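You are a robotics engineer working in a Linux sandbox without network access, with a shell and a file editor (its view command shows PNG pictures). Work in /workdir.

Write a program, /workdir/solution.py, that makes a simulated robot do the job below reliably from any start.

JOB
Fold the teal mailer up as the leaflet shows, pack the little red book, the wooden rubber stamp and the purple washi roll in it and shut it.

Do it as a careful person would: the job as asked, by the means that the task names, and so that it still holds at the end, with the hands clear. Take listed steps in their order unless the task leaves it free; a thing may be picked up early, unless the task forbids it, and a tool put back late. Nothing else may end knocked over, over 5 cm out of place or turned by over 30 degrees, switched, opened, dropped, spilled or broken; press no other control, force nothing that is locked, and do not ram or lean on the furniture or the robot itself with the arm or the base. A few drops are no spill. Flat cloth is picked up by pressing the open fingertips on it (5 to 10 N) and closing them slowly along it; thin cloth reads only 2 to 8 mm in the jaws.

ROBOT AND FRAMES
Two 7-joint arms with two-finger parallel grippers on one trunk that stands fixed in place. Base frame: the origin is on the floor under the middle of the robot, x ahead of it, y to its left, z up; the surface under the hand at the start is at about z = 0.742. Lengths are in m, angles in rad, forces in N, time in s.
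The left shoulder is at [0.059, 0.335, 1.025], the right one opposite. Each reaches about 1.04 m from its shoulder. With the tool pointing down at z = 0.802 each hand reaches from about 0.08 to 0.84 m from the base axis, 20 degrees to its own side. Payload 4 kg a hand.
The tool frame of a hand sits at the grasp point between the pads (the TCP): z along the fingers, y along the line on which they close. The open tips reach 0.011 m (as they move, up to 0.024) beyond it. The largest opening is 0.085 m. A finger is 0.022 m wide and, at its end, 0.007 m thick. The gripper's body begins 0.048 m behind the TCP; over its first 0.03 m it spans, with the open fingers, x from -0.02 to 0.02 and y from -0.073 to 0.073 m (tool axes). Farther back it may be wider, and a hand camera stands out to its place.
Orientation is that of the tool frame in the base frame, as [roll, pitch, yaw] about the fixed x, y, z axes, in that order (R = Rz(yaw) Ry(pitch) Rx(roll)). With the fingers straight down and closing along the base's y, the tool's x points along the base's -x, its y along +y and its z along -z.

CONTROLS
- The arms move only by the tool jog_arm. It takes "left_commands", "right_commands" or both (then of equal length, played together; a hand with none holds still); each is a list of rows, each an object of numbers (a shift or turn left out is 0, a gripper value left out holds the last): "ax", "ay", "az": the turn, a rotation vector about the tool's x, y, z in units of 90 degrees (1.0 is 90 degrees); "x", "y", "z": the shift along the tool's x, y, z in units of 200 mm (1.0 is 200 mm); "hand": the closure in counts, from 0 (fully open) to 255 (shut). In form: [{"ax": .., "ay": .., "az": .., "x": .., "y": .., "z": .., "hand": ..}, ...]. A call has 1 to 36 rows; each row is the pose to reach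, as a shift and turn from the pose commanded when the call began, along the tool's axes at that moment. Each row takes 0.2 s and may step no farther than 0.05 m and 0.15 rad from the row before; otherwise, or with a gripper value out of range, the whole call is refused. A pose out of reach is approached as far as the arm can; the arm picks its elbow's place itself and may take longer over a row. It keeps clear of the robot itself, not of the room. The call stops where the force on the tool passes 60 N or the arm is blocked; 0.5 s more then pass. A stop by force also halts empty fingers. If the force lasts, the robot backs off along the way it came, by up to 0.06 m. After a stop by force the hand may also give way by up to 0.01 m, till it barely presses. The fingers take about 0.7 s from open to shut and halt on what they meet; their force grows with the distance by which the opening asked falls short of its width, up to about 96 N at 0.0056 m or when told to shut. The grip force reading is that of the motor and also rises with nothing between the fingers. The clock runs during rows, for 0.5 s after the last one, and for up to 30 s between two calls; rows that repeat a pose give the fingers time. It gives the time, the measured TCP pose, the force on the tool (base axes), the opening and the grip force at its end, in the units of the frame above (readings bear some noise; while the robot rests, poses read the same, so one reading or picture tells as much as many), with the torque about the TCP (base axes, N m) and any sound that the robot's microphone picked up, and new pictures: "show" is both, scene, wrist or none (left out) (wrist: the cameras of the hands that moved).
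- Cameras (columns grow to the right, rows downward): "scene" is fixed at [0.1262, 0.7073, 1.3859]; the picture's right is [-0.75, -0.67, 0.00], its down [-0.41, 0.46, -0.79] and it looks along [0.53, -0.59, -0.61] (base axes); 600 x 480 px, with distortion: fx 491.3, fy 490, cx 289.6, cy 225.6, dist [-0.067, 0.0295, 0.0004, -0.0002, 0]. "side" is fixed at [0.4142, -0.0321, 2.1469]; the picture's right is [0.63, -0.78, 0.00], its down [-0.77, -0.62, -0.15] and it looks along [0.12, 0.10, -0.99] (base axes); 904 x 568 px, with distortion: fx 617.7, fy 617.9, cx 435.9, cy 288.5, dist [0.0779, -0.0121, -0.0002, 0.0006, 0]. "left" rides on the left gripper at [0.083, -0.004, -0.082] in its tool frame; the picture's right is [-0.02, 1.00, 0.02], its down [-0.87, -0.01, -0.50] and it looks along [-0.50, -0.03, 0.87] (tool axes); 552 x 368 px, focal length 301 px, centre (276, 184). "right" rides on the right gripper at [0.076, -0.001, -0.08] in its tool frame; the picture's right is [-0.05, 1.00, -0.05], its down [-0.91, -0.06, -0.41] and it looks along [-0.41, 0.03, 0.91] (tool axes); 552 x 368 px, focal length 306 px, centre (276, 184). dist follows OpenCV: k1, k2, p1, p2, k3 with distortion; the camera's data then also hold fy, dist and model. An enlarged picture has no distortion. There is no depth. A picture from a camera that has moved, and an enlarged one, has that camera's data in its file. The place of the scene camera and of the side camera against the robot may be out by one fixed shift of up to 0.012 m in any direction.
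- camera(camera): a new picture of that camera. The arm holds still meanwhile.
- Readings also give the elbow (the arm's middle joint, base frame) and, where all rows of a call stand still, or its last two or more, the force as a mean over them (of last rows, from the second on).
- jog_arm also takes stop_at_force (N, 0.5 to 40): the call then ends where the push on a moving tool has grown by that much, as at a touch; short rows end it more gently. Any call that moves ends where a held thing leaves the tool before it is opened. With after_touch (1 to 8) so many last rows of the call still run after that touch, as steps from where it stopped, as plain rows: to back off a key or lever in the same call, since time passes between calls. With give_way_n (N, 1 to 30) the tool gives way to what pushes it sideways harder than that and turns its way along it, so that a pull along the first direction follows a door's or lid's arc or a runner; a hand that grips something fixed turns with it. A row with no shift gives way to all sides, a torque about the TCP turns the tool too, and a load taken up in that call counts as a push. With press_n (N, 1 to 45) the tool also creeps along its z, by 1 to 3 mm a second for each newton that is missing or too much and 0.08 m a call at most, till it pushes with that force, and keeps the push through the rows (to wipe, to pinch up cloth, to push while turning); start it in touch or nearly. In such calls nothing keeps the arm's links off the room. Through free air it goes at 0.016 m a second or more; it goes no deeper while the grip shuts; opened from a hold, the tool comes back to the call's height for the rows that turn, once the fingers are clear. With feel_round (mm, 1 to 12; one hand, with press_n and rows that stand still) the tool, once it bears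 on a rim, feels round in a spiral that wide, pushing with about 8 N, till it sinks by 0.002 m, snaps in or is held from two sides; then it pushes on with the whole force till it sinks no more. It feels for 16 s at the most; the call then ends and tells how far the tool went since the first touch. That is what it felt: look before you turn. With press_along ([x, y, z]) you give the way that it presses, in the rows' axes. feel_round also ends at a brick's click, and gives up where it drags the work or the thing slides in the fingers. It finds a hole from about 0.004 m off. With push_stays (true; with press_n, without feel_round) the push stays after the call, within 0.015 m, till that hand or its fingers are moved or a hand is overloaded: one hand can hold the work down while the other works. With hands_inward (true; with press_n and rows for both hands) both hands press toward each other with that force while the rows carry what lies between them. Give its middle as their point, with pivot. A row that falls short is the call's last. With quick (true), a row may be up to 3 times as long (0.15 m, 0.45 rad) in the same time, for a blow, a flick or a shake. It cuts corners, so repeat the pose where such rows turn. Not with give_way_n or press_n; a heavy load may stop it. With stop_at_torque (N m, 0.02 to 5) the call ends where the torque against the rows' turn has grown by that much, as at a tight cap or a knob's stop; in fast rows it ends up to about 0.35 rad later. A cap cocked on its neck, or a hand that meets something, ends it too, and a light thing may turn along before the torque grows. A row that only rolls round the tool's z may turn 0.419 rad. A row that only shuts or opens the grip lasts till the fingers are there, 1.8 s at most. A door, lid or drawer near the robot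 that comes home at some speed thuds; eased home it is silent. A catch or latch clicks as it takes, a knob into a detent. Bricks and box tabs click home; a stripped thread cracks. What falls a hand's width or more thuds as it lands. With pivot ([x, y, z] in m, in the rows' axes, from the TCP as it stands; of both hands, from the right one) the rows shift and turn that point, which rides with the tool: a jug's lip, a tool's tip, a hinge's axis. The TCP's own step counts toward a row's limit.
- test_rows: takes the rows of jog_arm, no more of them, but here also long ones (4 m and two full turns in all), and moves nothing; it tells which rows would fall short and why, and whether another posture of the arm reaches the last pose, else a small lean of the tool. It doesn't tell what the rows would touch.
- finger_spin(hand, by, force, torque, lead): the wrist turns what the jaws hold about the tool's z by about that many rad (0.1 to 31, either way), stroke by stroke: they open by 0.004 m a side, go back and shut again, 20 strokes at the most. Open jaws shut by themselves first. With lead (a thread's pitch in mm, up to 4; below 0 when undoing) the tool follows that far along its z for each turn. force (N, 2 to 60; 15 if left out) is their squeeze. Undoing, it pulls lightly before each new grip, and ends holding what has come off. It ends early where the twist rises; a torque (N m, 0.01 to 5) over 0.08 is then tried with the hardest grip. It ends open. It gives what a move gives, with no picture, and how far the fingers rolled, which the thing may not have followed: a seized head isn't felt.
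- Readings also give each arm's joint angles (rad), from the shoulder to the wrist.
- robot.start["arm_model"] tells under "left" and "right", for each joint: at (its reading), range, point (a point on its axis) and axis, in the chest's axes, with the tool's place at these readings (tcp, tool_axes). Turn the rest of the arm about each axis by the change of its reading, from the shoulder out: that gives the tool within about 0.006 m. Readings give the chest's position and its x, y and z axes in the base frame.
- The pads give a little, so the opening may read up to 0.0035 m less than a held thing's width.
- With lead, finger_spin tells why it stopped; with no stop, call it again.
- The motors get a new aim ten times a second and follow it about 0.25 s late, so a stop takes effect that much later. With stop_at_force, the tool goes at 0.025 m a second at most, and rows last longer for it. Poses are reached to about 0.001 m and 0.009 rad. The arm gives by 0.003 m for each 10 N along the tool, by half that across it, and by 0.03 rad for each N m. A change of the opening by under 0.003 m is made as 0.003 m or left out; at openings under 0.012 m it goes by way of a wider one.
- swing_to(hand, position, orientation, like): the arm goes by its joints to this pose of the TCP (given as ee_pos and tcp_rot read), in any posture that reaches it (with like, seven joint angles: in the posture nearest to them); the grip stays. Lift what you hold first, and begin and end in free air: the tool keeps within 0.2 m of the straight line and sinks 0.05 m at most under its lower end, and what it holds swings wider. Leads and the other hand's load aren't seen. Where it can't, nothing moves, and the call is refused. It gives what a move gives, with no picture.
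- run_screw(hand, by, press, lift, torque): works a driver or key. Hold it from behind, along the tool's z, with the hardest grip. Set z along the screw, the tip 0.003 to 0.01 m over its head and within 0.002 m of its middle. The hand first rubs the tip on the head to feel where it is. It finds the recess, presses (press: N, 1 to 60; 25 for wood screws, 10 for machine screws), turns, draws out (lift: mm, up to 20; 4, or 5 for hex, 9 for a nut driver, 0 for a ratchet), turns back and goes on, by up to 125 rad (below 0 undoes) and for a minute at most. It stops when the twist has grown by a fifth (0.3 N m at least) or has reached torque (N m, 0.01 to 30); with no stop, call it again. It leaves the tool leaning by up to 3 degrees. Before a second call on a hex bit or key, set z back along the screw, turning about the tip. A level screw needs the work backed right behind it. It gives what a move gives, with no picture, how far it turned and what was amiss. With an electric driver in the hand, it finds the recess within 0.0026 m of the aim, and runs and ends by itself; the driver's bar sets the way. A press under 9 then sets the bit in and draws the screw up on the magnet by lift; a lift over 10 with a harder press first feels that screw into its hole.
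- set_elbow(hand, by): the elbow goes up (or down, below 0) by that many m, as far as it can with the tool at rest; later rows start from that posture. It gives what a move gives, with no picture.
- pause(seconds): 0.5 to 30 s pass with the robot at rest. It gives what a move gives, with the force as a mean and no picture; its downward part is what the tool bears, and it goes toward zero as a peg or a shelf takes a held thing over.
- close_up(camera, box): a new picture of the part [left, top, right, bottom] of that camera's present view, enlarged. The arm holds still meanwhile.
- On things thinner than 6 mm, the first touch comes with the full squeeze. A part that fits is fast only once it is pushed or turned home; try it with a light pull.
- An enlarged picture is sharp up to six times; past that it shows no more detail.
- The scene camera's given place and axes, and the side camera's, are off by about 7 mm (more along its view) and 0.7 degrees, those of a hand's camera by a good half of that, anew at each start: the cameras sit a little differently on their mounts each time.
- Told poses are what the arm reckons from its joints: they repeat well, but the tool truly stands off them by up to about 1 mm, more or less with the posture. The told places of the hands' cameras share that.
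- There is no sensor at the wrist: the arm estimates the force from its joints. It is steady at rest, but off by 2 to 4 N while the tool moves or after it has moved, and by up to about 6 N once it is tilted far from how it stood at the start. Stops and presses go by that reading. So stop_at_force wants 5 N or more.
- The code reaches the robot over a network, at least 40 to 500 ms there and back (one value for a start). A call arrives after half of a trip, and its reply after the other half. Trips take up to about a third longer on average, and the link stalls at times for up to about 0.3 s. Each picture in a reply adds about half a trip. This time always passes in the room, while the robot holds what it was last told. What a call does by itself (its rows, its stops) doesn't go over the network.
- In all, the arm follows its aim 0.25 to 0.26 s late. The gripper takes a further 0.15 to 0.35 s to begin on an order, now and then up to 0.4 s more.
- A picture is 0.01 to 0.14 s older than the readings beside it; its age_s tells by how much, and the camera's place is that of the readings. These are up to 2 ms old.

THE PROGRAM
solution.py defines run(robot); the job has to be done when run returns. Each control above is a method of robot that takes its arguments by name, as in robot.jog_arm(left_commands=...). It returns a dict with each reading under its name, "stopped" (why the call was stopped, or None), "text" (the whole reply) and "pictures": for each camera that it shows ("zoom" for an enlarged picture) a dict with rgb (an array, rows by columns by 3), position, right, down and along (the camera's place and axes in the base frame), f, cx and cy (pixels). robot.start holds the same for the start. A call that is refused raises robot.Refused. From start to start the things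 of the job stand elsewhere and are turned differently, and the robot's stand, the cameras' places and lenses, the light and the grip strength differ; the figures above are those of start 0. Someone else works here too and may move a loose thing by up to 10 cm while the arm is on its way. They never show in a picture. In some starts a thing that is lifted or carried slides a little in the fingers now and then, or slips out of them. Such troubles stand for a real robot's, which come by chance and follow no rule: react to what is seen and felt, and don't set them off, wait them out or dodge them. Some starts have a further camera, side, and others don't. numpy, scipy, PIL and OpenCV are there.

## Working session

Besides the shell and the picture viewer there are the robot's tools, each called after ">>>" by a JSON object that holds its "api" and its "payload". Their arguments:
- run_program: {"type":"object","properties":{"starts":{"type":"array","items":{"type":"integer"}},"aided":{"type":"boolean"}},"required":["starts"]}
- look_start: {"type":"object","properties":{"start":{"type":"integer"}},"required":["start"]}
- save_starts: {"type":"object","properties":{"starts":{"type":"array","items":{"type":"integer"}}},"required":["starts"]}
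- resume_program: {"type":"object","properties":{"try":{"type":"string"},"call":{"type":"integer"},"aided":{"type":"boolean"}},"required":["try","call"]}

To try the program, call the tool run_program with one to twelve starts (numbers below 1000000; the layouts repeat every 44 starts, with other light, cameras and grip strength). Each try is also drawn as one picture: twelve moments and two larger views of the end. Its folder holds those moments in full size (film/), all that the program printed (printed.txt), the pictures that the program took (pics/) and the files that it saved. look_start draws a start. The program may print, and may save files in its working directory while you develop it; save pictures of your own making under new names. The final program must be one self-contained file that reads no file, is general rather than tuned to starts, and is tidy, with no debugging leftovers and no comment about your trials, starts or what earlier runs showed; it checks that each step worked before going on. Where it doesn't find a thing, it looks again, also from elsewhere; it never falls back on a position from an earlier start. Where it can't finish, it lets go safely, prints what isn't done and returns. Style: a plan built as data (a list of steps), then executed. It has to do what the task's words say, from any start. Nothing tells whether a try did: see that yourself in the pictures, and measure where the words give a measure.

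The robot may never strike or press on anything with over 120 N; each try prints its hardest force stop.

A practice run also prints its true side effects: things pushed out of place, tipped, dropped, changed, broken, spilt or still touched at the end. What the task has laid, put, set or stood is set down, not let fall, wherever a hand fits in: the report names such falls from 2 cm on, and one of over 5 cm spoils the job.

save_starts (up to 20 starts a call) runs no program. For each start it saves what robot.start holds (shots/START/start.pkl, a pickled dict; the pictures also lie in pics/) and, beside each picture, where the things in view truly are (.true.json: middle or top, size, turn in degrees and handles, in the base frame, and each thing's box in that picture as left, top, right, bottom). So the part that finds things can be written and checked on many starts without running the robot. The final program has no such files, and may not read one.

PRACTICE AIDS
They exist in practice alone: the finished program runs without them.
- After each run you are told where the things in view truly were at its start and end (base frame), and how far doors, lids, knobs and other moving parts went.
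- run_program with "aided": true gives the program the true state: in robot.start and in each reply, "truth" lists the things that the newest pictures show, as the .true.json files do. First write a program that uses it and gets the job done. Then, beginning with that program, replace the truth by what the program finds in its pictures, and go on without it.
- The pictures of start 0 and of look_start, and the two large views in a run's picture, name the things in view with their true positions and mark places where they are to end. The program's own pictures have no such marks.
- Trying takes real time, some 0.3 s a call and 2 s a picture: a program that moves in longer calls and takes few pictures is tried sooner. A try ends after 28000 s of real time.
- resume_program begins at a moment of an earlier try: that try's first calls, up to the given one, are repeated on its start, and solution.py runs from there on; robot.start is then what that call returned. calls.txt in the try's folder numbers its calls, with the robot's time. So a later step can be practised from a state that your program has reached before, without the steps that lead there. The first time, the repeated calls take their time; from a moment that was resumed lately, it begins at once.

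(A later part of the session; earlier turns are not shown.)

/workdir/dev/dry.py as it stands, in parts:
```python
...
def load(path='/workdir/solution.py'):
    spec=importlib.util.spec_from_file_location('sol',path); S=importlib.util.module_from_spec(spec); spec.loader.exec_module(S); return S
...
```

```bash
cd /workdir && cat src/a_core.py && cat dev/dry.py
```

```text
"""Fold a roll-end mailer, pack three things in it and shut it.

Lengths are in mm and angles in degrees, except where the robot is spoken to. The work is laid out in
the mailer's frame: origin on the table under the middle of its floor, x to the lid, y to the left, z up.
"""
from collections import namedtuple

import cv2
import numpy as np
from scipy.optimize import least_squares
from scipy.spatial.transform import Rotation

X, Y, Z = np.eye(3)
SIDE = {"left": 1, "right": -1}
OTHER = {"left": "right", "right": "left"}


class Failed(Exception):
    """A step did not do what it should."""


def sin(angle):
    return np.sin(np.radians(angle))


def cos(angle):
    return np.cos(np.radians(angle))


def bearing(vector):
    return np.degrees(np.arctan2(vector[1], vector[0]))


def wrap(angle, period=360):
    return (angle + period / 2) % period - period / 2


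def turn(axis, angle=1.0):
    """The rotation about an axis by its length times the angle."""
    return Rotation.from_rotvec(np.radians(np.asarray(axis, float) * angle)).as_matrix()


def spread(first, last, step):
    """Even steps from first to last, both included."""
    return np.linspace(first, last, int(np.ceil(abs(last - first) / step)) + 1)


# ---------------------------------------------------------------- the mailer

CARD = 3.0
Panel = namedtuple("Panel", "parent hinge out outline")


def cut_blank():
    """The panels as they lie flat: parent, a point of the crease, the way out from it, the outline."""
    def panel(parent, hinge, out, outline, flip=(1, 1)):
        return Panel(parent, np.append(np.multiply(hinge, flip), CARD / 2),
                     np.append(np.multiply(out, flip), 0.0), np.multiply(outline, flip).astype(float))

    def mirrored(half, flip):
        return half + [tuple(np.multiply(corner, flip)) for corner in reversed(half)]

    ear = [(63, 95), (131, 95), (128, 126), (114.5, 149.5), (66.5, 149.5), (63, 146)]
    inner = [(56.3, 177.9), (53.2, 249.5), (43, 249.5), (41, 252.5), (23, 252.5), (21, 249.5)]
    wing = [(135, 87), (137, 100), (143, 113), (152, 125), (165, 138), (182, 151), (218, 151), (240, 87)]
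    front = [(-59, 95), (-132, 95), (-132, 12), (-123.5, 8.5), (-120, 2)]
    flap = [(246.7, 83), (293, 83), (303, 80), (310, 73), (313, 63)]
    panels = {
        "floor": panel(None, (0, 0), (1, 0), mirrored([(-59, 98.2), (59, 98.2)], (1, -1))),
        "front": panel("floor", (-59, 0), (-1, 0), mirrored(front, (1, -1))),
        "back": panel("floor", (59, 0), (1, 0), mirrored([(59, 95), (132, 95)], (1, -1))),
        "lid": panel("back", (132, 0), (1, 0), mirrored([(132, 87), (246.7, 87)], (1, -1))),
        "flap": panel("lid", (246.7, 0), (1, 0), mirrored(flap, (1, -1))),
    }
    for side, s in SIDE.items():
        panels[side + " front ear"] = panel("front", (59, 95), (0, 1), ear, (-1, s))
        panels[side + " back ear"] = panel("back", (59, 95), (0, 1), ear, (1, s))
        panels[side + " outer"] = panel("floor", (0, 98.2), (0, 1), mirrored([(60.5, 98.2), (60.5, 171.3)], (-1, 1)), (1, s))
        panels[side + " top"] = panel(side + " outer", (0, 171.3), (0, 1), mirrored([(56.3, 171.3), (56.3, 177.9)], (-1, 1)), (1, s))
        panels[side + " inner"] = panel(side + " top", (0, 177.9), (0, 1), mirrored(inner, (-1, 1)), (1, s))
        panels[side + " wing"] = panel("lid", (132, 87), (0, 1), wing, (1, s))
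    return panels


PANELS = cut_blank()


class Mailer:
    """What is known of the mailer: where it is and how far each crease is bent."""

    def __init__(self, origin=(0, 0, 0), yaw=0.0):
        self.origin = np.array(origin, float)
        self.yaw = yaw
        self.bend = dict.fromkeys(PANELS, 0.0)

    @property
    def axes(self):
        return turn(Z, self.yaw)

    def to_base(self, points):
        return np.asarray(points, float) @ self.axes.T + self.origin

    def from_base(self, points):
        return (np.asarray(points, float) - self.origin) @ self.axes

    def placements(self):
        """For each panel, the rotation and shift that take it from lying flat to where it is now."""
        placed = {}
        for name, panel in PANELS.items():
            rotation, shift = placed.get(panel.parent, (np.eye(3), np.zeros(3)))
            bent = rotation @ turn(np.cross(panel.out, Z), self.bend[name])
            placed[name] = bent, shift + (rotation - bent) @ panel.hinge
        return placed

    def crease(self, name, at=None):
        """A panel's crease as it stands now, abreast of the point of the flat blank that is given."""
        panel = PANELS[name]
        rotation, shift = self.placements()[panel.parent]
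        point = panel.hinge if at is None else np.append(at, CARD / 2)
        point = point - panel.out * ((point - panel.hinge) @ panel.out)
        return Crease(rotation @ point + shift, rotation @ panel.out, rotation @ Z)


class Crease(namedtuple("Crease", "point out up")):
    """A point on a crease, the way its panel runs when unbent, and the way it bends from there."""

    def along(self, angle):
        return self.out * cos(angle) + self.up * sin(angle)

    def ahead(self, angle):
        return self.along(angle + 90)

    def back_face(self, angle, radius):
        return self.point + radius * self.along(angle) - CARD / 2 * self.ahead(angle)


# ---------------------------------------------------------------- the hands

OPEN = 85.0
TIP, BACKING, HALF_FINGER = 7.0, 12.0, 11.0
Pose = namedtuple("Pose", "tcp rotation width")


def stance(camera, lean=(0, 0)):
    """A hand pointing down with its camera at this bearing, then leaning so far toward x and y."""
    return turn([-lean[1], lean[0], 0]) @ turn(Z, camera) @ np.diag([1.0, -1.0, -1.0])


def stance_angles(hand, rotation):
    """The camera's bearing, within the wrist's range, and the lean of a hand."""
    up = -rotation[:, 2]
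    lean = up[:2] / max(np.hypot(*up[:2]), 1e-9) * np.degrees(np.arccos(np.clip(up[2], -1, 1)))
    camera = bearing(turn([lean[1], -lean[0], 0]) @ rotation[:, 0])
    middle = -45 * SIDE[hand]
    return np.array([middle + wrap(camera - middle), *lean])


def tip_reach(width):
    """How far the fingertips stand beyond the TCP at this opening."""
    return 11 + 57 * (np.sqrt(1 - (max(width, 0) / 114 - 0.0976) ** 2) - 0.7617)


def tips_at(point, rotation, width=0.0):
    """The pose that puts the middle between the fingertips at the point."""
    return Pose(np.asarray(point, float) - rotation[:, 2] * tip_reach(width), rotation, width)


def shut_tips_stand_out(rotation, direction):
    """How far the shut fingertips stand out from their middle in this direction."""
    x, y, z = rotation.T @ direction
    return max(HALF_FINGER * abs(x) + TIP * abs(y), 7 * abs(x) + BACKING * abs(y) - 9 * z)


class Hands:
    """Moves the hands through poses that are given in the mailer's frame."""

    def __init__(self, robot, mailer):
        self.robot, self.mailer = robot, mailer
        self.reading = robot.start
        self.aim = {}
        for hand in SIDE:
            self.aim[hand] = self.read_pose(hand)

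    def read_pose(self, hand):
        return Pose(np.array(self.reading[hand + "_ee_pos"]) * 1000,
                    Rotation.from_euler("xyz", self.reading[hand + "_tcp_rot"]).as_matrix(),
                    self.reading[hand + "_gripper_width"] * 1000)

    def take_aim_from_reading(self, hand):
        self.aim[hand] = self.read_pose(hand)._replace(width=self.aim[hand].width)

    def in_mailer_frame(self, pose):
        return Pose(self.mailer.from_base(pose.tcp), self.mailer.axes.T @ pose.rotation, pose.width)

    def asked(self, hand):
        return self.in_mailer_frame(self.aim[hand])

    def tips(self, hand):
        pose = self.in_mailer_frame(self.read_pose(hand))
        return pose.tcp + pose.rotation[:, 2] * tip_reach(pose.width)

    def width(self, hand):
        return self.read_pose(hand).width

    def force(self, hand):
        return np.array(self.reading[hand + "_wrist_force"]) @ self.mailer.axes

    def shifted(self, hand, by=(0, 0, 0), width=None):
        pose = self.asked(hand)
        return Pose(pose.tcp + by, pose.rotation, pose.width if width is None else width)

    def go(self, hand, *poses, **options):
        return self.go_together({hand: poses}, **options)

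    def go_together(self, paths, step=40.0, rest=0, **options):
        """Follow a list of poses with each hand. Tells whether they got to the end."""
        rows = self.cut_into_rows(paths, step)
        rows += rows[-1:] * rest
        for first in range(0, len(rows), 36):
            chunk = rows[first:first + 36]
            commands = {hand + "_commands": [self.row(hand, poses[hand]) for poses in chunk] for hand in paths}
            self.reading = self.robot.jog_arm(**commands, **options)
            self.aim.update(chunk[-1])
            if self.reading["stopped"] or "approached as far as" in self.reading["text"]:
                for hand in paths:
                    self.take_aim_from_reading(hand)
                return False
        return True

    def cut_into_rows(self, paths, step):
        rows, now = [], {hand: self.aim[hand] for hand in paths}
        for index in range(max(map(len, paths.values()))):
            legs, count = {}, 1
            for hand, poses in paths.items():
                pose = poses[min(index, len(poses) - 1)]
                goal = Pose(self.mailer.to_base(pose.tcp), self.mailer.axes @ pose.rotation, pose.width)
                start, end = (np.array([*p.tcp, *stance_angles(hand, p.rotation), p.width]) for p in (now[hand], goal))
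                change = end - start
                count = max(count, np.linalg.norm(change[:3]) / step, np.linalg.norm(change[3:6]) / 8.0)
                legs[hand], now[hand] = (start, change), goal
            count = int(np.ceil(count - 1e-6))
            while True:
                cut = [{hand: Pose(v[:3], stance(v[3], v[4:6]), v[6]) for hand, (start, change) in legs.items()
                        for v in [start + change * k / count]} for k in range(count + 1)]
                if all(np.trace(a[hand].rotation.T @ b[hand].rotation) > 1 + 2 * np.cos(0.146)
                       for a, b in zip(cut, cut[1:]) for hand in legs):
                    break
                count += 1
            rows += cut[1:]
        return rows

    def row(self, hand, pose):
        aim = self.aim[hand]
        shift = aim.rotation.T @ (pose.tcp - aim.tcp) / 200
        twist = Rotation.from_matrix(aim.rotation.T @ pose.rotation).as_rotvec() / (np.pi / 2)
        closure = np.clip(255 * (1 - pose.width / OPEN), 0, 255)
        return dict(zip(("x", "y", "z", "ax", "ay", "az", "hand"), map(float, (*shift, *twist, closure))))

"""offline reach / clearance check: python3 dev/dry.py [x y yaw] ; uses solution.py's make_job/PLAN"""
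import sys, pickle, numpy as np, importlib.util
from scipy.spatial.transform import Rotation as Rot
np.set_printoptions(precision=2,suppress=True,linewidth=170)
def load(path='/workdir/solution.py'):
    spec=importlib.util.spec_from_file_location('sol',path); S=importlib.util.module_from_spec(spec); spec.loader.exec_module(S); return S
S=load()
def rod(a,t):
    K=np.array([[0,-a[2],a[1]],[a[2],0,-a[0]],[-a[1],a[0],0]]); return np.eye(3)+np.sin(t)*K+(1-np.cos(t))*K@K
class Arm:
    def __init__(s,m,chest):
        s.at=np.array(m['at']); s.lim=np.array(m['range']); s.P=(np.array(m['point'])+chest)*1000; s.A=np.array(m['axis']); s.A/=np.linalg.norm(s.A,axis=1)[:,None]
        s.t=(np.array(m['tcp'])+chest)*1000; s.R=np.array(m['tool_axes']).T; s.q=s.at.copy()
    def fk(s,q):
        R=np.eye(3); t=np.zeros(3); P=[];A=[]
        for i in range(7):
            P.append(R@s.P[i]+t); A.append(R@s.A[i]); Q=rod(s.A[i],q[i]-s.at[i]); t=t+R@(s.P[i]-Q@s.P[i]); R=R@Q
        return R@s.t+t,R@s.R,np.array(P),np.array(A)
    def ik(s,p,R,sd):
        q=s.q
        for it in range(14):
            t,Q,P,A=s.fk(q); e=np.r_[(p-t)/300,Rot.from_matrix(R@Q.T).as_rotvec()]
            J=np.r_[np.cross(A,t-P).T/300,A.T]
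            Ji=J.T@np.linalg.inv(J@J.T+1e-4*np.eye(6))
            g=np.zeros(7)
            if it<8:
                g[:3]=np.cross(A[:3],P[3]-P[:3])@np.array([0,0.3*sd,1])/400*0.05
                g+=0.5*(np.clip(s.lim[:,0]+0.35-q,0,9)-np.clip(q-s.lim[:,1]+0.35,0,9))
            d=Ji@e+(np.eye(7)-Ji@J)@g; q=np.clip(q+d*min(1,0.3/max(abs(d).max(),1e-9)),s.lim[:,0],s.lim[:,1])
        s.q=q; t,Q,s.pts,A=s.fk(q)
        return np.linalg.norm(p-t),np.minimum(q-s.lim[:,0],s.lim[:,1]-q)
def parts(w):
    w=max(w,0); e=S.tip_reach(w); h=w/2; out={}
    def box(n,x,y,z): out[n]=(np.array([np.mean(x),np.mean(y),np.mean(z)]),np.eye(3),np.abs([np.ptp(x),np.ptp(y),np.ptp(z)])/2)
    def bar(n,a,b,hx,ht):
        a=np.array([0,*a]);b=np.array([0,*b]); d=(b-a)/np.linalg.norm(b-a); out[n]=((a+b)/2,np.column_stack([[1,0,0],np.cross(d,[1,0,0]),d]),np.array([hx,ht,np.linalg.norm(b-a)/2+3]))
    for s in (1,-1):
        box(f'pad{s}',(-11,11),(s*h,s*(h+7)),(e-37.5,e)); box(f'backing{s}',(-7,7),(s*(h+7),s*(h+12)),(e-40,e-9))
        box(f'knuckle{s}',(-14,14),(s*(h+3),s*(h+31)),(e-50,e-38))
        f=w/85; bar(f'link{s}',(s*(h+26),e-43),(s*(55+13*np.sin(f*1.7)),-58-25*f),15,6); bar(f'inner{s}',(s*(h+8),e-44),(s*12.7,-76),19,5)
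    box('palm',(-15,15),(-30,30),(-90,-50)); box('block',(-52,-30),(-16,16),(-118,-77)); box('camera',(66,100),(-16,16),(-108,-72)); box('module',(38,86),(-45,45),(-156,-128))
    return out
G=np.array([[a,b,c] for a in (-1,-.5,0,.5,1) for b in (-1,-.5,0,.5,1) for c in (-1,-.66,-.33,0,.33,.66,1) if max(abs(a),abs(b),abs(c))==1])
def cloud(p,R,w):
    out={n:(c+(G*hs)@Q.T)@R.T+p for n,(c,Q,hs) in parts(w).items()}
    a=np.linspace(0,6.28,20); out['body']=np.array([[40*np.cos(t),40*np.sin(t),z] for t in a for z in np.arange(-95,-350,-15)])@R.T+p
    return out
def sdf(pts,p,R,w):
    q=(pts-p)@R; best=(1e9,'')
    for n,(c,Q,hs) in parts(w).items():
        d=np.abs((q-c)@Q)-hs; v=(np.linalg.norm(np.maximum(d,0),axis=1)+np.minimum(d.max(1),0)).min(); best=min(best,(v,n))
    d=np.c_[np.hypot(q[:,0],q[:,1])-41,np.abs(q[:,2]+225)-130]; v=(np.linalg.norm(np.maximum(d,0),axis=1)+np.minimum(d.max(1),0)).min()
    return min(best,(v,'body'))
import cv2
PP={}
for n,pn in S.PANELS.items():
    o=pn.outline; g=np.array([[a,b] for a in np.arange(o[:,0].min(),o[:,0].max(),5) for b in np.arange(o[:,1].min(),o[:,1].max(),5) if cv2.pointPolygonTest(o.astype(np.float32),(a,b),False)>=0])
    e=np.vstack([np.linspace(a,b,int(np.linalg.norm(a-b)/4)+2) for a,b in zip(o,np.roll(o,1,0))]); g=np.vstack([g,e]); PP[n]=np.c_[g,np.full(len(g),1.5)]
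class Fake:
    class Refused(Exception): pass
    def __init__(s,start=0):
        s.start=pickle.load(open(f'/workdir/shots/{start}/start.pkl','rb')); s.t=0; s.job=None
        s.arm={h:Arm(s.start['arm_model'][h],np.array(s.start['chest position'])) for h in S.SIDE}
        s.pose={h:[np.array(s.start[h+'_ee_pos'])*1000,Rot.from_euler('xyz',s.start[h+'_tcp_rot']).as_matrix(),85] for h in S.SIDE}
    def reply(s):
        r={'stopped':None,'text':'','clock':round(s.t,1),'pictures':{}}
        for h,(p,R,w) in s.pose.items():
            r.update({h+'_ee_pos':p/1000,h+'_tcp_rot':Rot.from_matrix(R).as_euler('xyz'),h+'_gripper_width':w/1000,h+'_gripper_force':0,h+'_wrist_force':[0,0,0],h+'_wrist_torque':[0,0,0],h+'_joint angles':s.arm[h].q})
        return r
    def pause(s,seconds): s.t+=seconds; return s.reply()
    def jog_arm(s,left_commands=None,right_commands=None,**kw):
        C={h:c for h,c in (('left',left_commands),('right',right_commands)) if c}; base={h:list(s.pose[h]) for h in C}; M=s.job.mailer
        hh=(1e9,''); tab=(1e9,''); lim=(9,''); short=0; hit={}; pl=M.placements(); pts={n:M.to_base(PP[n]@pl[n][0].T+pl[n][1]) for n in PP}; N=len(next(iter(C.values()))); j6=9
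        for i in range(N):
            for h,c in C.items():
                r=c[i]; p0,R0,_=base[h]; p=p0+R0@np.array([r['x'],r['y'],r['z']])*200; R=R0@Rot.from_rotvec(np.array([r['ax'],r['ay'],r['az']])*np.pi/2).as_matrix()
                assert np.linalg.norm(p-s.pose[h][0])<50.01 and Rot.from_matrix(R.T@s.pose[h][1]).magnitude()<0.1501
                s.pose[h]=[p,R,85*(1-r['hand']/255)]
                e,m=s.arm[h].ik(p,R,S.SIDE[h]); short=max(short,e); lim=min(lim,(round(float(m.min()),2),f'{h[0]}j{m.argmin()+1}')); j6=min(j6,abs(s.arm[h].q[5]))
            for h in C:
                cl=cloud(*s.pose[h])
                for n,c in cl.items():
                    if not n.startswith(('pad','back')): tab=min(tab,(round(c[:,2].min()-M.origin[2]),n))
                allp=np.vstack(list(cl.values())); v,n2=sdf(allp,*s.pose[S.OTHER[h]])
                if v<hh[0]: hh=(round(v),min((sdf(c,*s.pose[S.OTHER[h]])[0],n) for n,c in cl.items())[1]+'/'+n2 if v<30 else '')
                for n,c in pts.items():
                    v,n2=sdf(c,*s.pose[h])
                    if v<6 and (n not in hit or v<hit[n][0]): hit[n]=(round(v-1.5),n2,i)
        s.t+=N*0.2+0.9
        msg=f"  t={s.t:5.1f} {'+'.join(h[0] for h in C)} n={N:2d}"
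        if hh[0]<30: msg+=f' HANDS {hh}'
        if tab[0]<15: msg+=f' TABLE {tab}'
        if lim[0]<0.2 or short>1: msg+=f' LIMIT {lim} short {short:.0f}'
        if j6<0.15: msg+=f' j6={j6:.2f}'
        if hit: msg+=' '+' '.join(f'{n}:{v[0]}({v[1]}@{v[2]})' for n,v in hit.items())
        if len(msg)>20: print(msg)
        return s.reply()
if __name__=='__main__':
    a=[float(v) for v in sys.argv[1:]]; x,y,yaw=(a+[480,200,0][len(a):])[:3]; first,last=(int(a[3]),int(a[4])) if len(a)>3 else (0,99)
    f=Fake(); job=S.DryJob(f); f.job=job; job.mailer.origin=np.array([x,y,742.]); job.mailer.yaw=yaw
    import io,contextlib
    for i,st in enumerate(S.PLAN):
        if i>last: break
        if st.action.__name__ in S.DRY_SKIP: continue
        with contextlib.redirect_stdout(io.StringIO() if i<first else sys.stdout):
            print(i,st.what); st.action(job,*st.arguments)
    print('time',f.t)
```

```bash
cd /workdir && cat dev/lib.py && cat dev/e3.py && cat dev/b dev/mont.py
```

```text
import numpy as np, cv2, pickle
from scipy.spatial.transform import Rotation as Rot
np.set_printoptions(precision=4, suppress=True, linewidth=160)
HANDS=('left','right')
def unit(v):
    v=np.asarray(v,float); return v/np.linalg.norm(v)
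def turn(axis,deg):
    return Rot.from_rotvec(unit(axis)*np.radians(deg)).as_matrix()
def axes(z,x):
    z=unit(z); x=np.asarray(x,float); x=unit(x-z*(x@z))
    return np.column_stack([x,np.cross(z,x),z])
X,Y,Z=np.eye(3)
class Rig:
    def __init__(s,robot):
        s.robot=robot; s.last=robot.start; s.p={}; s.R={}; s.g={}; s.T={}
        if 'left_ee_pos' not in s.last: s.last=robot.pause(seconds=0.5)
        for h in HANDS:
            s.sync(h); s.g[h]=None
        s.note(robot.start)
        s.o=np.zeros(3); s.B=np.eye(3)
    def note(s,r):
        if 'left_ee_pos' in r: s.last=r
        s.fresh=[]
        for t in r.get('truth') or []:
            n=t['name'].replace('teal mailer ',''); s.T[n]=t; s.fresh.append(n)
        return r
    def meas(s,h):
        return np.array(s.last[h+'_ee_pos']),Rot.from_euler('xyz',s.last[h+'_tcp_rot']).as_matrix()
    def sync(s,h):
        s.p[h],s.R[h]=s.meas(h)
    def W(s,p): return s.o+s.B@(np.asarray(p,float)/1000)
    def L(s,p): return s.B.T@(np.asarray(p,float)-s.o)*1000
    def at(s,h): return s.L(s.meas(h)[0])
    def cmd(s,h): return s.L(s.p[h]), s.B.T@s.R[h]
    def force(s,h): return s.B.T@np.array(s.last[h+'_wrist_force'])
    def go(s,left=None,right=None,step=30,astep=0.14,hold=0,**kw):
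        """waypoints (p mm, R, counts) in the work frame; lists of equal length run together"""
        ways={h:w for h,w in (('left',left),('right',right)) if w is not None}
        ways={h:([w] if isinstance(w,tuple) else w) for h,w in ways.items()}
        n=max(len(w) for w in ways.values())
        cur={h:(s.p[h],s.R[h],s.g[h]) for h in ways}; rows={h:[] for h in ways}
        for i in range(n):
            nxt={}; k=1
            for h,w in ways.items():
                t=tuple(w[min(i,len(w)-1)])+(None,None)
                p=cur[h][0] if t[0] is None else s.W(t[0]); R=cur[h][1] if t[1] is None else s.B@t[1]; g=cur[h][2] if t[2] is None else t[2]
                rv=Rot.from_matrix(cur[h][1].T@R).as_rotvec()
                nxt[h]=(p,R,g,rv)
                k=max(k,int(np.ceil(np.linalg.norm(p-cur[h][0])*1000/step-1e-6)),int(np.ceil(np.linalg.norm(rv)/astep-1e-6)))
            for h,(p,R,g,rv) in nxt.items():
                p0,R0,g0=cur[h]
                for j in range(1,k+1):
                    f=j/k
                    rows[h].append((p0+(p-p0)*f,R0@Rot.from_rotvec(rv*f).as_matrix(),g if g0 is None else g0+(g-g0)*f))
                cur[h]=(p,R,g)
        for h in rows: rows[h]+= [rows[h][-1]]*hold
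        N=len(next(iter(rows.values())))
        for a in range(0,N,36):
            args={}
            for h in rows:
                out=[]
                for p,R,g in rows[h][a:a+36]:
                    d=s.R[h].T@(p-s.p[h])/0.2; rv=Rot.from_matrix(s.R[h].T@R).as_rotvec()/(np.pi/2)
                    row=dict(zip(('x','y','z','ax','ay','az'),map(float,(*d,*rv))))
                    if g is not None: row['hand']=float(np.clip(g,0,255))
                    out.append(row)
                args[h+'_commands']=out
            r=s.note(s.robot.jog_arm(**args,**kw))
            for h in rows: s.p[h],s.R[h],s.g[h]=rows[h][a:a+36][-1]
            s.extra(r)
            if r['stopped'] or 'out of reach' in r['text']:
                for h in rows: s.sync(h)
                break
        return r
    def extra(s,r):
        for l in r['text'].split('\n'):
            if not l.startswith(('clock','left_','right_','chest')) and 'joints allow' not in l and 'as much as was asked' not in l: print('   !',r.get('clock'),l[:300])
    def swing(s,h,p,R,like=None):
        kw={} if like is None else {'like':list(map(float,like))}
        r=s.note(s.robot.swing_to(hand=h,position=s.W(p).tolist(),orientation=Rot.from_matrix(s.B@R).as_euler('xyz').tolist(),**kw))
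        s.p[h],s.R[h]=s.W(p),s.B@R; s.extra(r)
        return r
    def say(s,tag,hands=HANDS,q=False):
        for h in hands:
            print(f"{tag} t={s.last['clock']} {h[0]} at",np.round(s.at(h),1),'err',np.round(s.at(h)-s.cmd(h)[0],1),'F',np.round(s.force(h),1),'w',s.last[h+'_gripper_width'],s.last[h+'_gripper_force'],*(('q',np.round(s.last[h+'_joint angles'],2)) if q else ()))
    def frame_from_truth(s):
        T=s.T; c=np.array(T['teal mailer']['centre']); 
        ref={'back wall':(59,0),'front wall':(-59,0),'left outer wall':(0,98.2),'right outer wall':(0,-98.2)}
        yaw=np.radians(T['teal mailer']['yaw']+90)
        num=den=0
        for n,(u,v) in ref.items():
            if n in s.fresh:
                d=np.array(T[n]['pivot'])-c; w=u*u+v*v
                e=(np.arctan2(d[1],d[0])-np.arctan2(v,u)-yaw+np.pi)%(2*np.pi)-np.pi
                num+=w*e; den+=w
        if den: yaw+=np.clip(num/den,-0.009,0.009)*0.7
        s.o=np.array([c[0],c[1],(T['teal mailer']['foot_top_z'][0]+T['teal mailer']['foot_top_z'][1]+c[2])/3-0.0015]); s.B=turn(Z,np.degrees(yaw))
    def zoom(s,cam,p,half,base=None):
        pic=base or s.robot.start['pictures'].get(cam) or s.cams[cam]
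        u,v=project(pic,s.W(p)[None])[0]; d=(s.W(p)-np.array(pic['position']))@np.array(pic['along'])
        r=half/1000*pic['f']/d; H,Wd=pic['rgb'].shape[:2]
        return s.note(s.robot.close_up(camera=cam,box=[int(max(0,u-r*Wd/H)),int(max(0,v-r)),int(min(Wd,u+r*Wd/H)),int(min(H,v+r))]))
    def angles(s,tag=''):
        m=s.T['teal mailer']
        print('  ANG',tag,{''.join(w[0] for w in n.split()):s.T[n]['now'] for n in sorted(s.fresh) if abs(s.T[n].get('now',0))>0.25},'box',np.round(s.L(m['centre'])),m['yaw'],m['tilt'])
def project(pic,P):
    d=np.asarray(P,float)-np.array(pic['position'])
    z=d@np.array(pic['along']); x=d@np.array(pic['right'])/z; y=d@np.array(pic['down'])/z
    if pic.get('dist') is not None:
        k1,k2,p1,p2,k3=pic['dist']; r2=x*x+y*y; k=1+k1*r2+k2*r2**2+k3*r2**3
        x,y=x*k+2*p1*x*y+p2*(r2+2*x*x),y*k+p1*(r2+2*y*y)+2*p2*x*y
    return np.stack([pic['cx']+pic['f']*x,pic['cy']+pic.get('fy',pic['f'])*y],-1)

def ext(w):
    return 11+57*(np.sqrt(1-(w/114-0.0976)**2)-0.7617)
def cnt(w): return 255 if w<=0 else (85.1-w)*255/85.1
def tip(p,R,w,off=(0,0,0)):
    """waypoint that puts the point off (tool axes, from the middle between the tips) at p"""
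    return (np.asarray(p,float)-R@(np.array(off,float)+[0,0,ext(max(w,0))]),R,max(0,cnt(w)))
def touch(g,h,d,force=6,step=1.0):
    p,R=g.cmd(h); f0=g.force(h)
    r=g.go(**{h:(p+d,R)},step=step,stop_at_force=force)
    df=g.force(h)-f0
    print('  touch',h,np.round(g.at(h),2),np.round(df,1),bool(r['stopped']))
    return g.at(h),df
def look(g,tag,p=(0,0,30),half=170,cam='scene'):
    g.zoom(cam,p,half); g.angles(tag)
def run(robot):
    g=Rig(robot); g.o=np.array([0.517,0.230,0.7432]); g.B=turn(Z,-8.8)
    RL=axes(-Z,Y); off=RL.T@(X*7); w=0
    def see(tag):
        g.note(robot.camera(camera='left')); t=g.T['front wall']; h=g.L(t['pivot'])
        p,R=g.meas('left'); e=g.L(p+R@(off+[0,0,ext(w)])/1000)
        a=np.radians(t['now']); d=e-[h[0],0,1.5]; F=g.force('left')
        print(tag,g.last['clock'],'ang',t['now'],'ear',g.T['left front ear']['now'],'hinge',np.round(h,1),'edge along %.1f normal %.1f'%(-d[0]*np.cos(a)+d[2]*np.sin(a),d[0]*np.sin(a)+d[2]*np.cos(a)),'Fr %.1f Ft %.1f'%(-F[0]*np.cos(a)+F[2]*np.sin(a),F[0]*np.sin(a)+F[2]*np.cos(a))); return t['now'],h[0]
    a,h=see('held')
    def pt(A):
        a=np.radians(A); e=np.array([-np.cos(a),0,np.sin(a)]); n=np.array([np.sin(a),0,np.cos(a)]); H=np.array([h,35,1.5])
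        return H+62*e-1.5*n
    for A,T in ((143,0),(143,12),(160,0),(170,0),(180,0)):
        g.go(left=[tip(pt(b),RL,0,off) for b in np.linspace(70,A,8)])
        see(str(A))
        if T: g.note(robot.pause(seconds=T)); see('  waited')
        g.go(left=[tip(pt(b),RL,0,off) for b in np.linspace(A,62,7)])
        a,_=see('  released')
#!/bin/bash
cd /workdir; cat dev/lib.py "$@" > solution.py; python3 -m py_compile solution.py
#!/usr/bin/env python3
import sys,cv2,numpy as np,glob,os
# usage: mont.py cols width files...   -> /tmp/a.png
cols=int(sys.argv[1]); w=int(sys.argv[2]); fs=sys.argv[3:]
ims=[]
for f in fs:
    im=cv2.imread(f); im=cv2.resize(im,(w,int(w*im.shape[0]/im.shape[1])),interpolation=cv2.INTER_AREA if w<im.shape[1] else cv2.INTER_CUBIC)
    m=np.percentile(im,97); im=(np.clip(im/max(m,1),0,1)**0.75*255).astype(np.uint8)
    cv2.putText(im,os.path.basename(f)[:-4],(4,16),0,0.55,(0,0,255),2); ims.append(im)
h=max(i.shape[0] for i in ims); ims=[np.pad(i,((0,h-i.shape[0]),(0,0),(0,0))) for i in ims]
while len(ims)%cols: ims.append(ims[0]*0)
cv2.imwrite('/tmp/a.png',np.vstack([np.hstack(ims[i:i+cols]) for i in range(0,len(ims),cols)]))
```

```bash
cd /workdir && ls runs/002_start10/pics runs/003_start16/pics runs/014_start16 runs/014_start16/pics | head -80; cat shots/16/pics/000_scene.true.json | head -c 5000; ls pics
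```

```text
runs/002_start10/pics:
000_left.json
000_left.png
000_right.json
000_right.png
000_scene.json
000_scene.png
000_side.json
000_side.png
002_zoom.json
002_zoom.png
003_zoom.json
003_zoom.png
004_zoom.json
004_zoom.png
005_zoom.json
005_zoom.png
006_zoom.json
006_zoom.png
007_left.json
007_left.png

runs/003_start16/pics:
000_left.json
000_left.png
000_right.json
000_right.png
000_scene.json
000_scene.png
000_side.json
000_side.png
025_left.json
025_left.png
026_zoom.json
026_zoom.png
027_zoom.json
027_zoom.png
028_zoom.json
028_zoom.png
029_zoom.json
029_zoom.png
030_zoom.json
030_zoom.png
033_left.json
033_left.png
034_zoom.json
034_zoom.png
035_zoom.json
035_zoom.png
038_right.json
038_right.png
040_right.json
040_right.png
043_right.json
043_right.png

runs/014_start16:
calls.txt
film
film.png
pics
printed.txt
solution.py

runs/014_start16/pics:
071_left.json
071_left.png
072_left.json
072_left.png
075_left.json
075_left.png
077_left.json
077_left.png
080_left.json
080_left.png
083_left.json
083_left.png
085_left.json
085_left.png
087_left.json
{"time_s": 0.0, "things": [{"name": "teal mailer", "centre": [0.496, 0.224, 0.745], "size": [0.196, 0.118, 0.003], "yaw": -95.0, "tilt": 0, "foot_top_z": [0.743, 0.746], "box": [244, 258, 357, 341]}, {"name": "little red book", "centre": [0.649, -0.167, 0.757], "size": [0.074, 0.054, 0.016], "yaw": -172.0, "tilt": 0, "foot_top_z": [0.749, 0.765], "box": [333, 171, 368, 192]}, {"name": "teal mailer inside", "top": [0.5, 0.224, 0.746], "size": [0.152, 0.091], "yaw": -95.0}, {"name": "wooden rubber stamp", "centre": [0.567, -0.193, 0.758], "size": [0.048, 0.042, 0.017], "yaw": 50.0, "tilt": 0, "foot_top_z": [0.749, 0.766], "box": [371, 180, 394, 195]}, {"name": "purple washi roll", "centre": [0.487, -0.179, 0.758], "size":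 [0.047, 0.047, 0.017], "yaw": -75.0, "tilt": 0, "foot_top_z": [0.749, 0.766], "box": [397, 193, 416, 209]}, {"name": "order board", "centre": [0.565, -0.174, 0.75], "size": [0.116, 0.267, 0.013], "yaw": -80.0, "tilt": 0, "foot_top_z": [0.743, 0.757], "box": [322, 171, 435, 223]}, {"name": "teal mailer front wall", "centre": [0.402, 0.233, 0.745], "moves": "turns", "axis": [0.09, 1.0, 0.0], "pivot": [0.438, 0.23, 0.745], "now": 0.0, "shut_open": [90.0, 0.0], "box": [289, 285, 384, 363]}, {"name": "teal mailer back wall", "centre": [0.592, 0.216, 0.745], "moves": "turns", "axis": [-0.09, -1.0, 0.0], "pivot": [0.555, 0.219, 0.745], "now": -0.0, "shut_open": [90.0, 0.0], "box": [222, 244, 312, 307]}, {"name": "teal mailer left outer wall", "centre": [0.509, 0.359, 0.745], "moves": "turns", "axis": [1.0, -0.09, 0.0], "pivot": [0.505, 0.322, 0.745], "now": -0.0, "shut_open": [90.0, 0.0], "box": [213, 308, 287, 366]}, {"name": "teal mailer left front ear", "centre": [0.414, 0.354, 0.745], "handles": [[0.419, 0.374, 0.745]], "moves": "turns", "axis": [1.0, -0.09, 0.0], "pivot": [0.409, 0.328, 0.745], "now": -0.0, "shut_open": [90.0, 0.0], "box": [269, 341, 317, 377]}, {"name": "teal mailer right outer wall", "centre": [0.484, 0.09, 0.745], "moves": "turns", "axis": [-1.0, 0.09, 0.0], "pivot": [0.488, 0.126, 0.745], "now": -0.0, "shut_open": [90.0, 0.0], "box": [314, 243, 378, 284]}, {"name": "teal mailer left back ear", "centre": [0.601, 0.337, 0.745], "handles": [[0.599, 0.357, 0.745]], "moves": "turns", "axis": [1.0, -0.09, 0.0], "pivot": [0.601, 0.31, 0.745], "now": 0.0, "shut_open": [90.0, 0.0], "box": [206, 289, 244, 321]}, {"name": "teal mailer right front ear", "centre": [0.392, 0.112, 0.745], "handles": [[0.394, 0.091, 0.745]], "moves": "turns", "axis": [-1.0, 0.09, 0.0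], "pivot": [0.392, 0.139, 0.745], "now": -0.0, "shut_open": [90.0, 0.0], "box": [357, 273, 393, 303]}, {"name": "teal mailer right back ear", "centre": [0.579, 0.095, 0.745], "handles": [[0.573, 0.075, 0.745]], "moves": "turns", "axis": [-1.0, 0.09, 0.0], "pivot": [0.584, 0.121, 0.745], "now": 0.0, "shut_open": [90.0, 0.0], "box": [290, 236, 328, 258]}, {"name": "teal mailer left wall top", "centre": [0.512, 0.399, 0.745], "moves": "turns", "axis": [1.0, -0.09, 0.0], "pivot": [0.512, 0.395, 0.745], "now": 0.0, "shut_open": [90.0, 0.0], "box": [212, 329, 256, 367]}, {"name": "folded red t-shirt", "centre": [0.673, -0.367, 0.773], "corners": [[0.55, -0.317, 0.773], [0.572, -0.455, 0.773], [0.774, -0.445, 0.779], [0.745, -0.262, 0.781]], "top_z": 0.784, "box": [349, 126, 426, 168]}]}
```

View /workdir/start0/pics/000_scene.png

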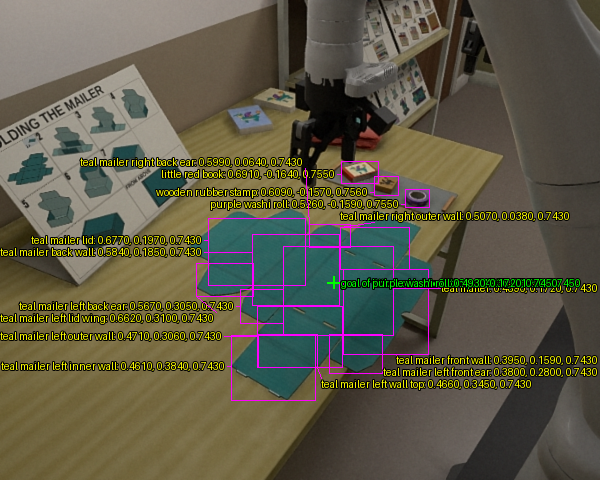

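```bash
cd /workdir && dev/mont.py 3 600 runs/002_start10/pics/00[2-7]_zoom.png runs/002_start10/pics/007_left.png
```

```text
(no output)
```

View /tmp/a.png

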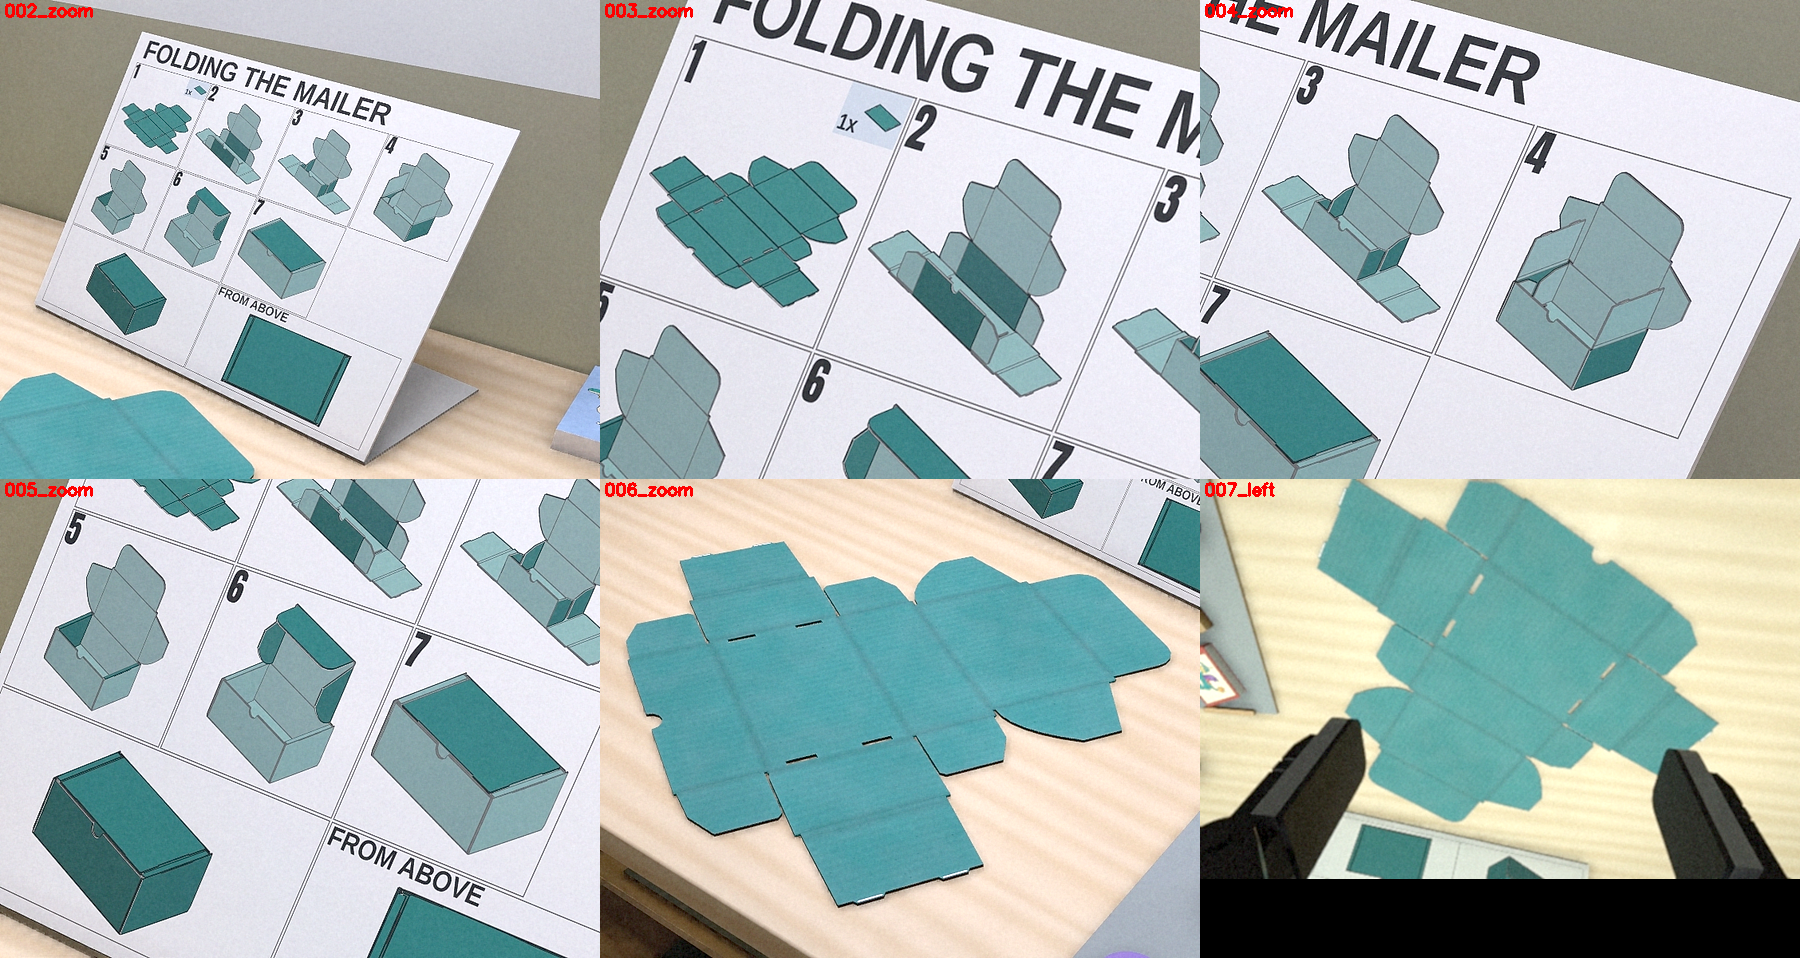

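```bash
cd /workdir && head -c 1500 runs/011_start16/calls.txt; echo ...; tail -n 3 runs/014_start16/calls.txt | cut -c1-300; cat runs/014_start16/pics/071_left.json; python3 - <<'E'
import json,glob,numpy as np
for s in range(20):
    T={}
    for f in glob.glob(f'/workdir/shots/{s}/pics/*.true.json'):
        for t in json.load(open(f))['things']: T[t['name']]=t
    m=T['teal mailer']; b=T.get('order board',{})
    sc=json.load(open(f'/workdir/shots/{s}/pics/000_scene.json'))
    print(s,m['centre'],m['yaw']+90,'tray',b.get('centre'),b.get('yaw'),'scene',np.round(sc['position'],2),'side' if glob.glob(f'/workdir/shots/{s}/pics/000_side.png') else '')
E
```

```text
1 13.8 s swing_to
2 29.7 s swing_to
3 32.0 s jog_arm
4 33.6 s jog_arm
5 35.5 s jog_arm
6 37.1 s jog_arm
7 38.7 s jog_arm
8 39.0 s camera
9 41.1 s jog_arm
10 41.5 s close_up
11 43.0 s jog_arm
12 44.5 s jog_arm
13 45.0 s close_up
14 46.5 s jog_arm
15 46.9 s camera
16 49.0 s jog_arm
17 49.4 s camera
18 51.2 s jog_arm
19 51.6 s camera
20 53.6 s jog_arm
21 54.1 s camera
22 56.1 s jog_arm
23 56.5 s camera
24 58.4 s jog_arm
25 58.7 s camera
26 60.8 s jog_arm
27 61.2 s camera
28 63.3 s jog_arm
29 63.7 s camera
...
75 148.8 s camera
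76 151.4 s jog_arm
77 151.8 s camera
{"position": [0.4424, 0.354, 0.9083], "right": [0.9962, -0.085, -0.0173], "down": [-0.0689, -0.8966, 0.4375], "along": [-0.0527, -0.4346, -0.8991], "f": 293.5, "cx": 276.0, "cy": 184.0, "age_s": 0.04}0 [0.489, 0.172, 0.743] 8.0 tray None None scene [0.13 0.71 1.39] side
1 [0.36, 0.229, 0.746] -4.0 tray [0.536, -0.122, 0.751] -84.0 scene [0.28 0.79 1.45] side
2 [0.419, 0.356, 0.742] 43.0 tray [0.568, -0.068, 0.747] -87.0 scene [ 0.4  -0.51  1.4 ] side
3 [0.447, 0.3, 0.739] -25.0 tray [0.491, -0.119, 0.744] -88.0 scene [0.07 0.84 1.44] side
4 [0.499, 0.203, 0.739] -26.0 tray [0.454, -0.226, 0.745] -92.0 scene [0.97 0.6  1.55] side
5 [0.394, 0.298, 0.747] -20.0 tray [0.445, -0.152, 0.752] -93.0 scene [ 0.36 -0.56  1.5 ] side
6 [0.488, 0.225, 0.735] 0.0 tray [0.553, -0.229, 0.74] -94.0 scene [0.13 0.68 1.45] side
7 [0.412, 0.214, 0.746] 13.0 tray [0.439, -0.217, 0.752] -94.0 scene [ 0.1  -0.39  1.58] side
8 [0.394, 0.217, 0.737] 9.0 tray [0.563, -0.173, 0.743] -87.0 scene [0.03 0.67 1.45] side
9 [0.42, 0.274, 0.744] 29.0 tray [0.457, -0.151, 0.749] -85.0 scene [-0.08 -0.42  1.91] side
10 [0.549, 0.338, 0.745] -30.0 tray [0.533, -0.063, 0.751] -89.0 scene [-0.03 -0.26  1.35] side
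11 [0.436, 0.256, 0.737] 32.0 tray [0.452, -0.217, 0.742] -88.0 scene [0.38 0.73 1.6 ] side
12 [0.499, 0.275, 0.742] 36.0 tray [0.48, -0.196, 0.747] -97.0 scene [0.27 0.67 1.62] side
13 [0.49, 0.216, 0.737] -4.0 tray [0.546, -0.199, 0.743] -91.0 scene [0.25 0.75 1.44] side
14 [0.502, 0.198, 0.75] 15.0 tray [0.504, -0.238, 0.756] -87.0 scene [0.39 0.65 1.62] side
15 [0.433, 0.219, 0.745] -23.0 tray [0.409, -0.196, 0.751] -89.0 scene [-0.01 -0.36  1.54] side
16 [0.496, 0.224, 0.745] -5.0 tray [0.565, -0.174, 0.75] -80.0 scene [0.08 0.73 1.44] side
17 [0.342, 0.246, 0.737] -9.0 tray [0.407, -0.154, 0.742] -88.0 scene [ 0.43 -0.66  1.35] side
18 [0.576, 0.203, 0.75] -24.0 tray [0.587, -0.19, 0.756] -94.0 scene [0.35 0.78 1.42] side
19 [0.447, 0.197, 0.748] -11.0 tray [0.432, -0.212, 0.754] -93.0 scene [0.12 0.81 1.43] side
```

```bash
cd /workdir && cat dev/rect.py; dev/mont.py 5 400 $(for s in $(seq 0 19); do echo shots/$s/pics/000_scene.png; done)
```

```text
import sys,json,cv2,numpy as np
sys.path.insert(0,'/workdir/dev')
from lib import *
def load(f):
    p=json.load(open(f[:-4]+'.json')); p['rgb']=cv2.imread(f)[:,:,::-1].copy(); return p
def rectify(pic,o,ex,ey,xr,yr,s,grid=10,lab=20):
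    xs=np.arange(xr[0],xr[1],1/s); ys=np.arange(yr[0],yr[1],1/s)
    P=np.array(o)+xs[None,:,None]/1000*ex+ys[:,None,None]/1000*ey
    uv=(project(pic,P)-0.5).astype(np.float32)
    im=cv2.remap(pic['rgb'][:,:,::-1].copy(),uv[...,0],uv[...,1],cv2.INTER_CUBIC)
    im=((im/255)**0.6*255).astype(np.uint8)
    ov=im.copy()
    for x in range(xr[0],xr[1]):
        if x%grid==0: cv2.line(ov,(int((x-xr[0])*s),0),(int((x-xr[0])*s),9999),(0,0,255) if x%50==0 else (255,0,0),1)
    for y in range(yr[0],yr[1]):
        if y%grid==0: cv2.line(ov,(0,int((y-yr[0])*s)),(9999,int((y-yr[0])*s)),(0,0,255) if y%50==0 else (255,0,0),1)
    im=cv2.addWeighted(im,0.75,ov,0.25,0)
    for x in range(xr[0],xr[1]):
        if x%lab==0: cv2.putText(im,str(x),(int((x-xr[0])*s)-10,12),0,0.4,(0,0,255),1)
    for y in range(yr[0],yr[1]):
        if y%lab==0: cv2.putText(im,str(y),(0,int((y-yr[0])*s)+4),0,0.4,(0,0,255),1)
    return im
```

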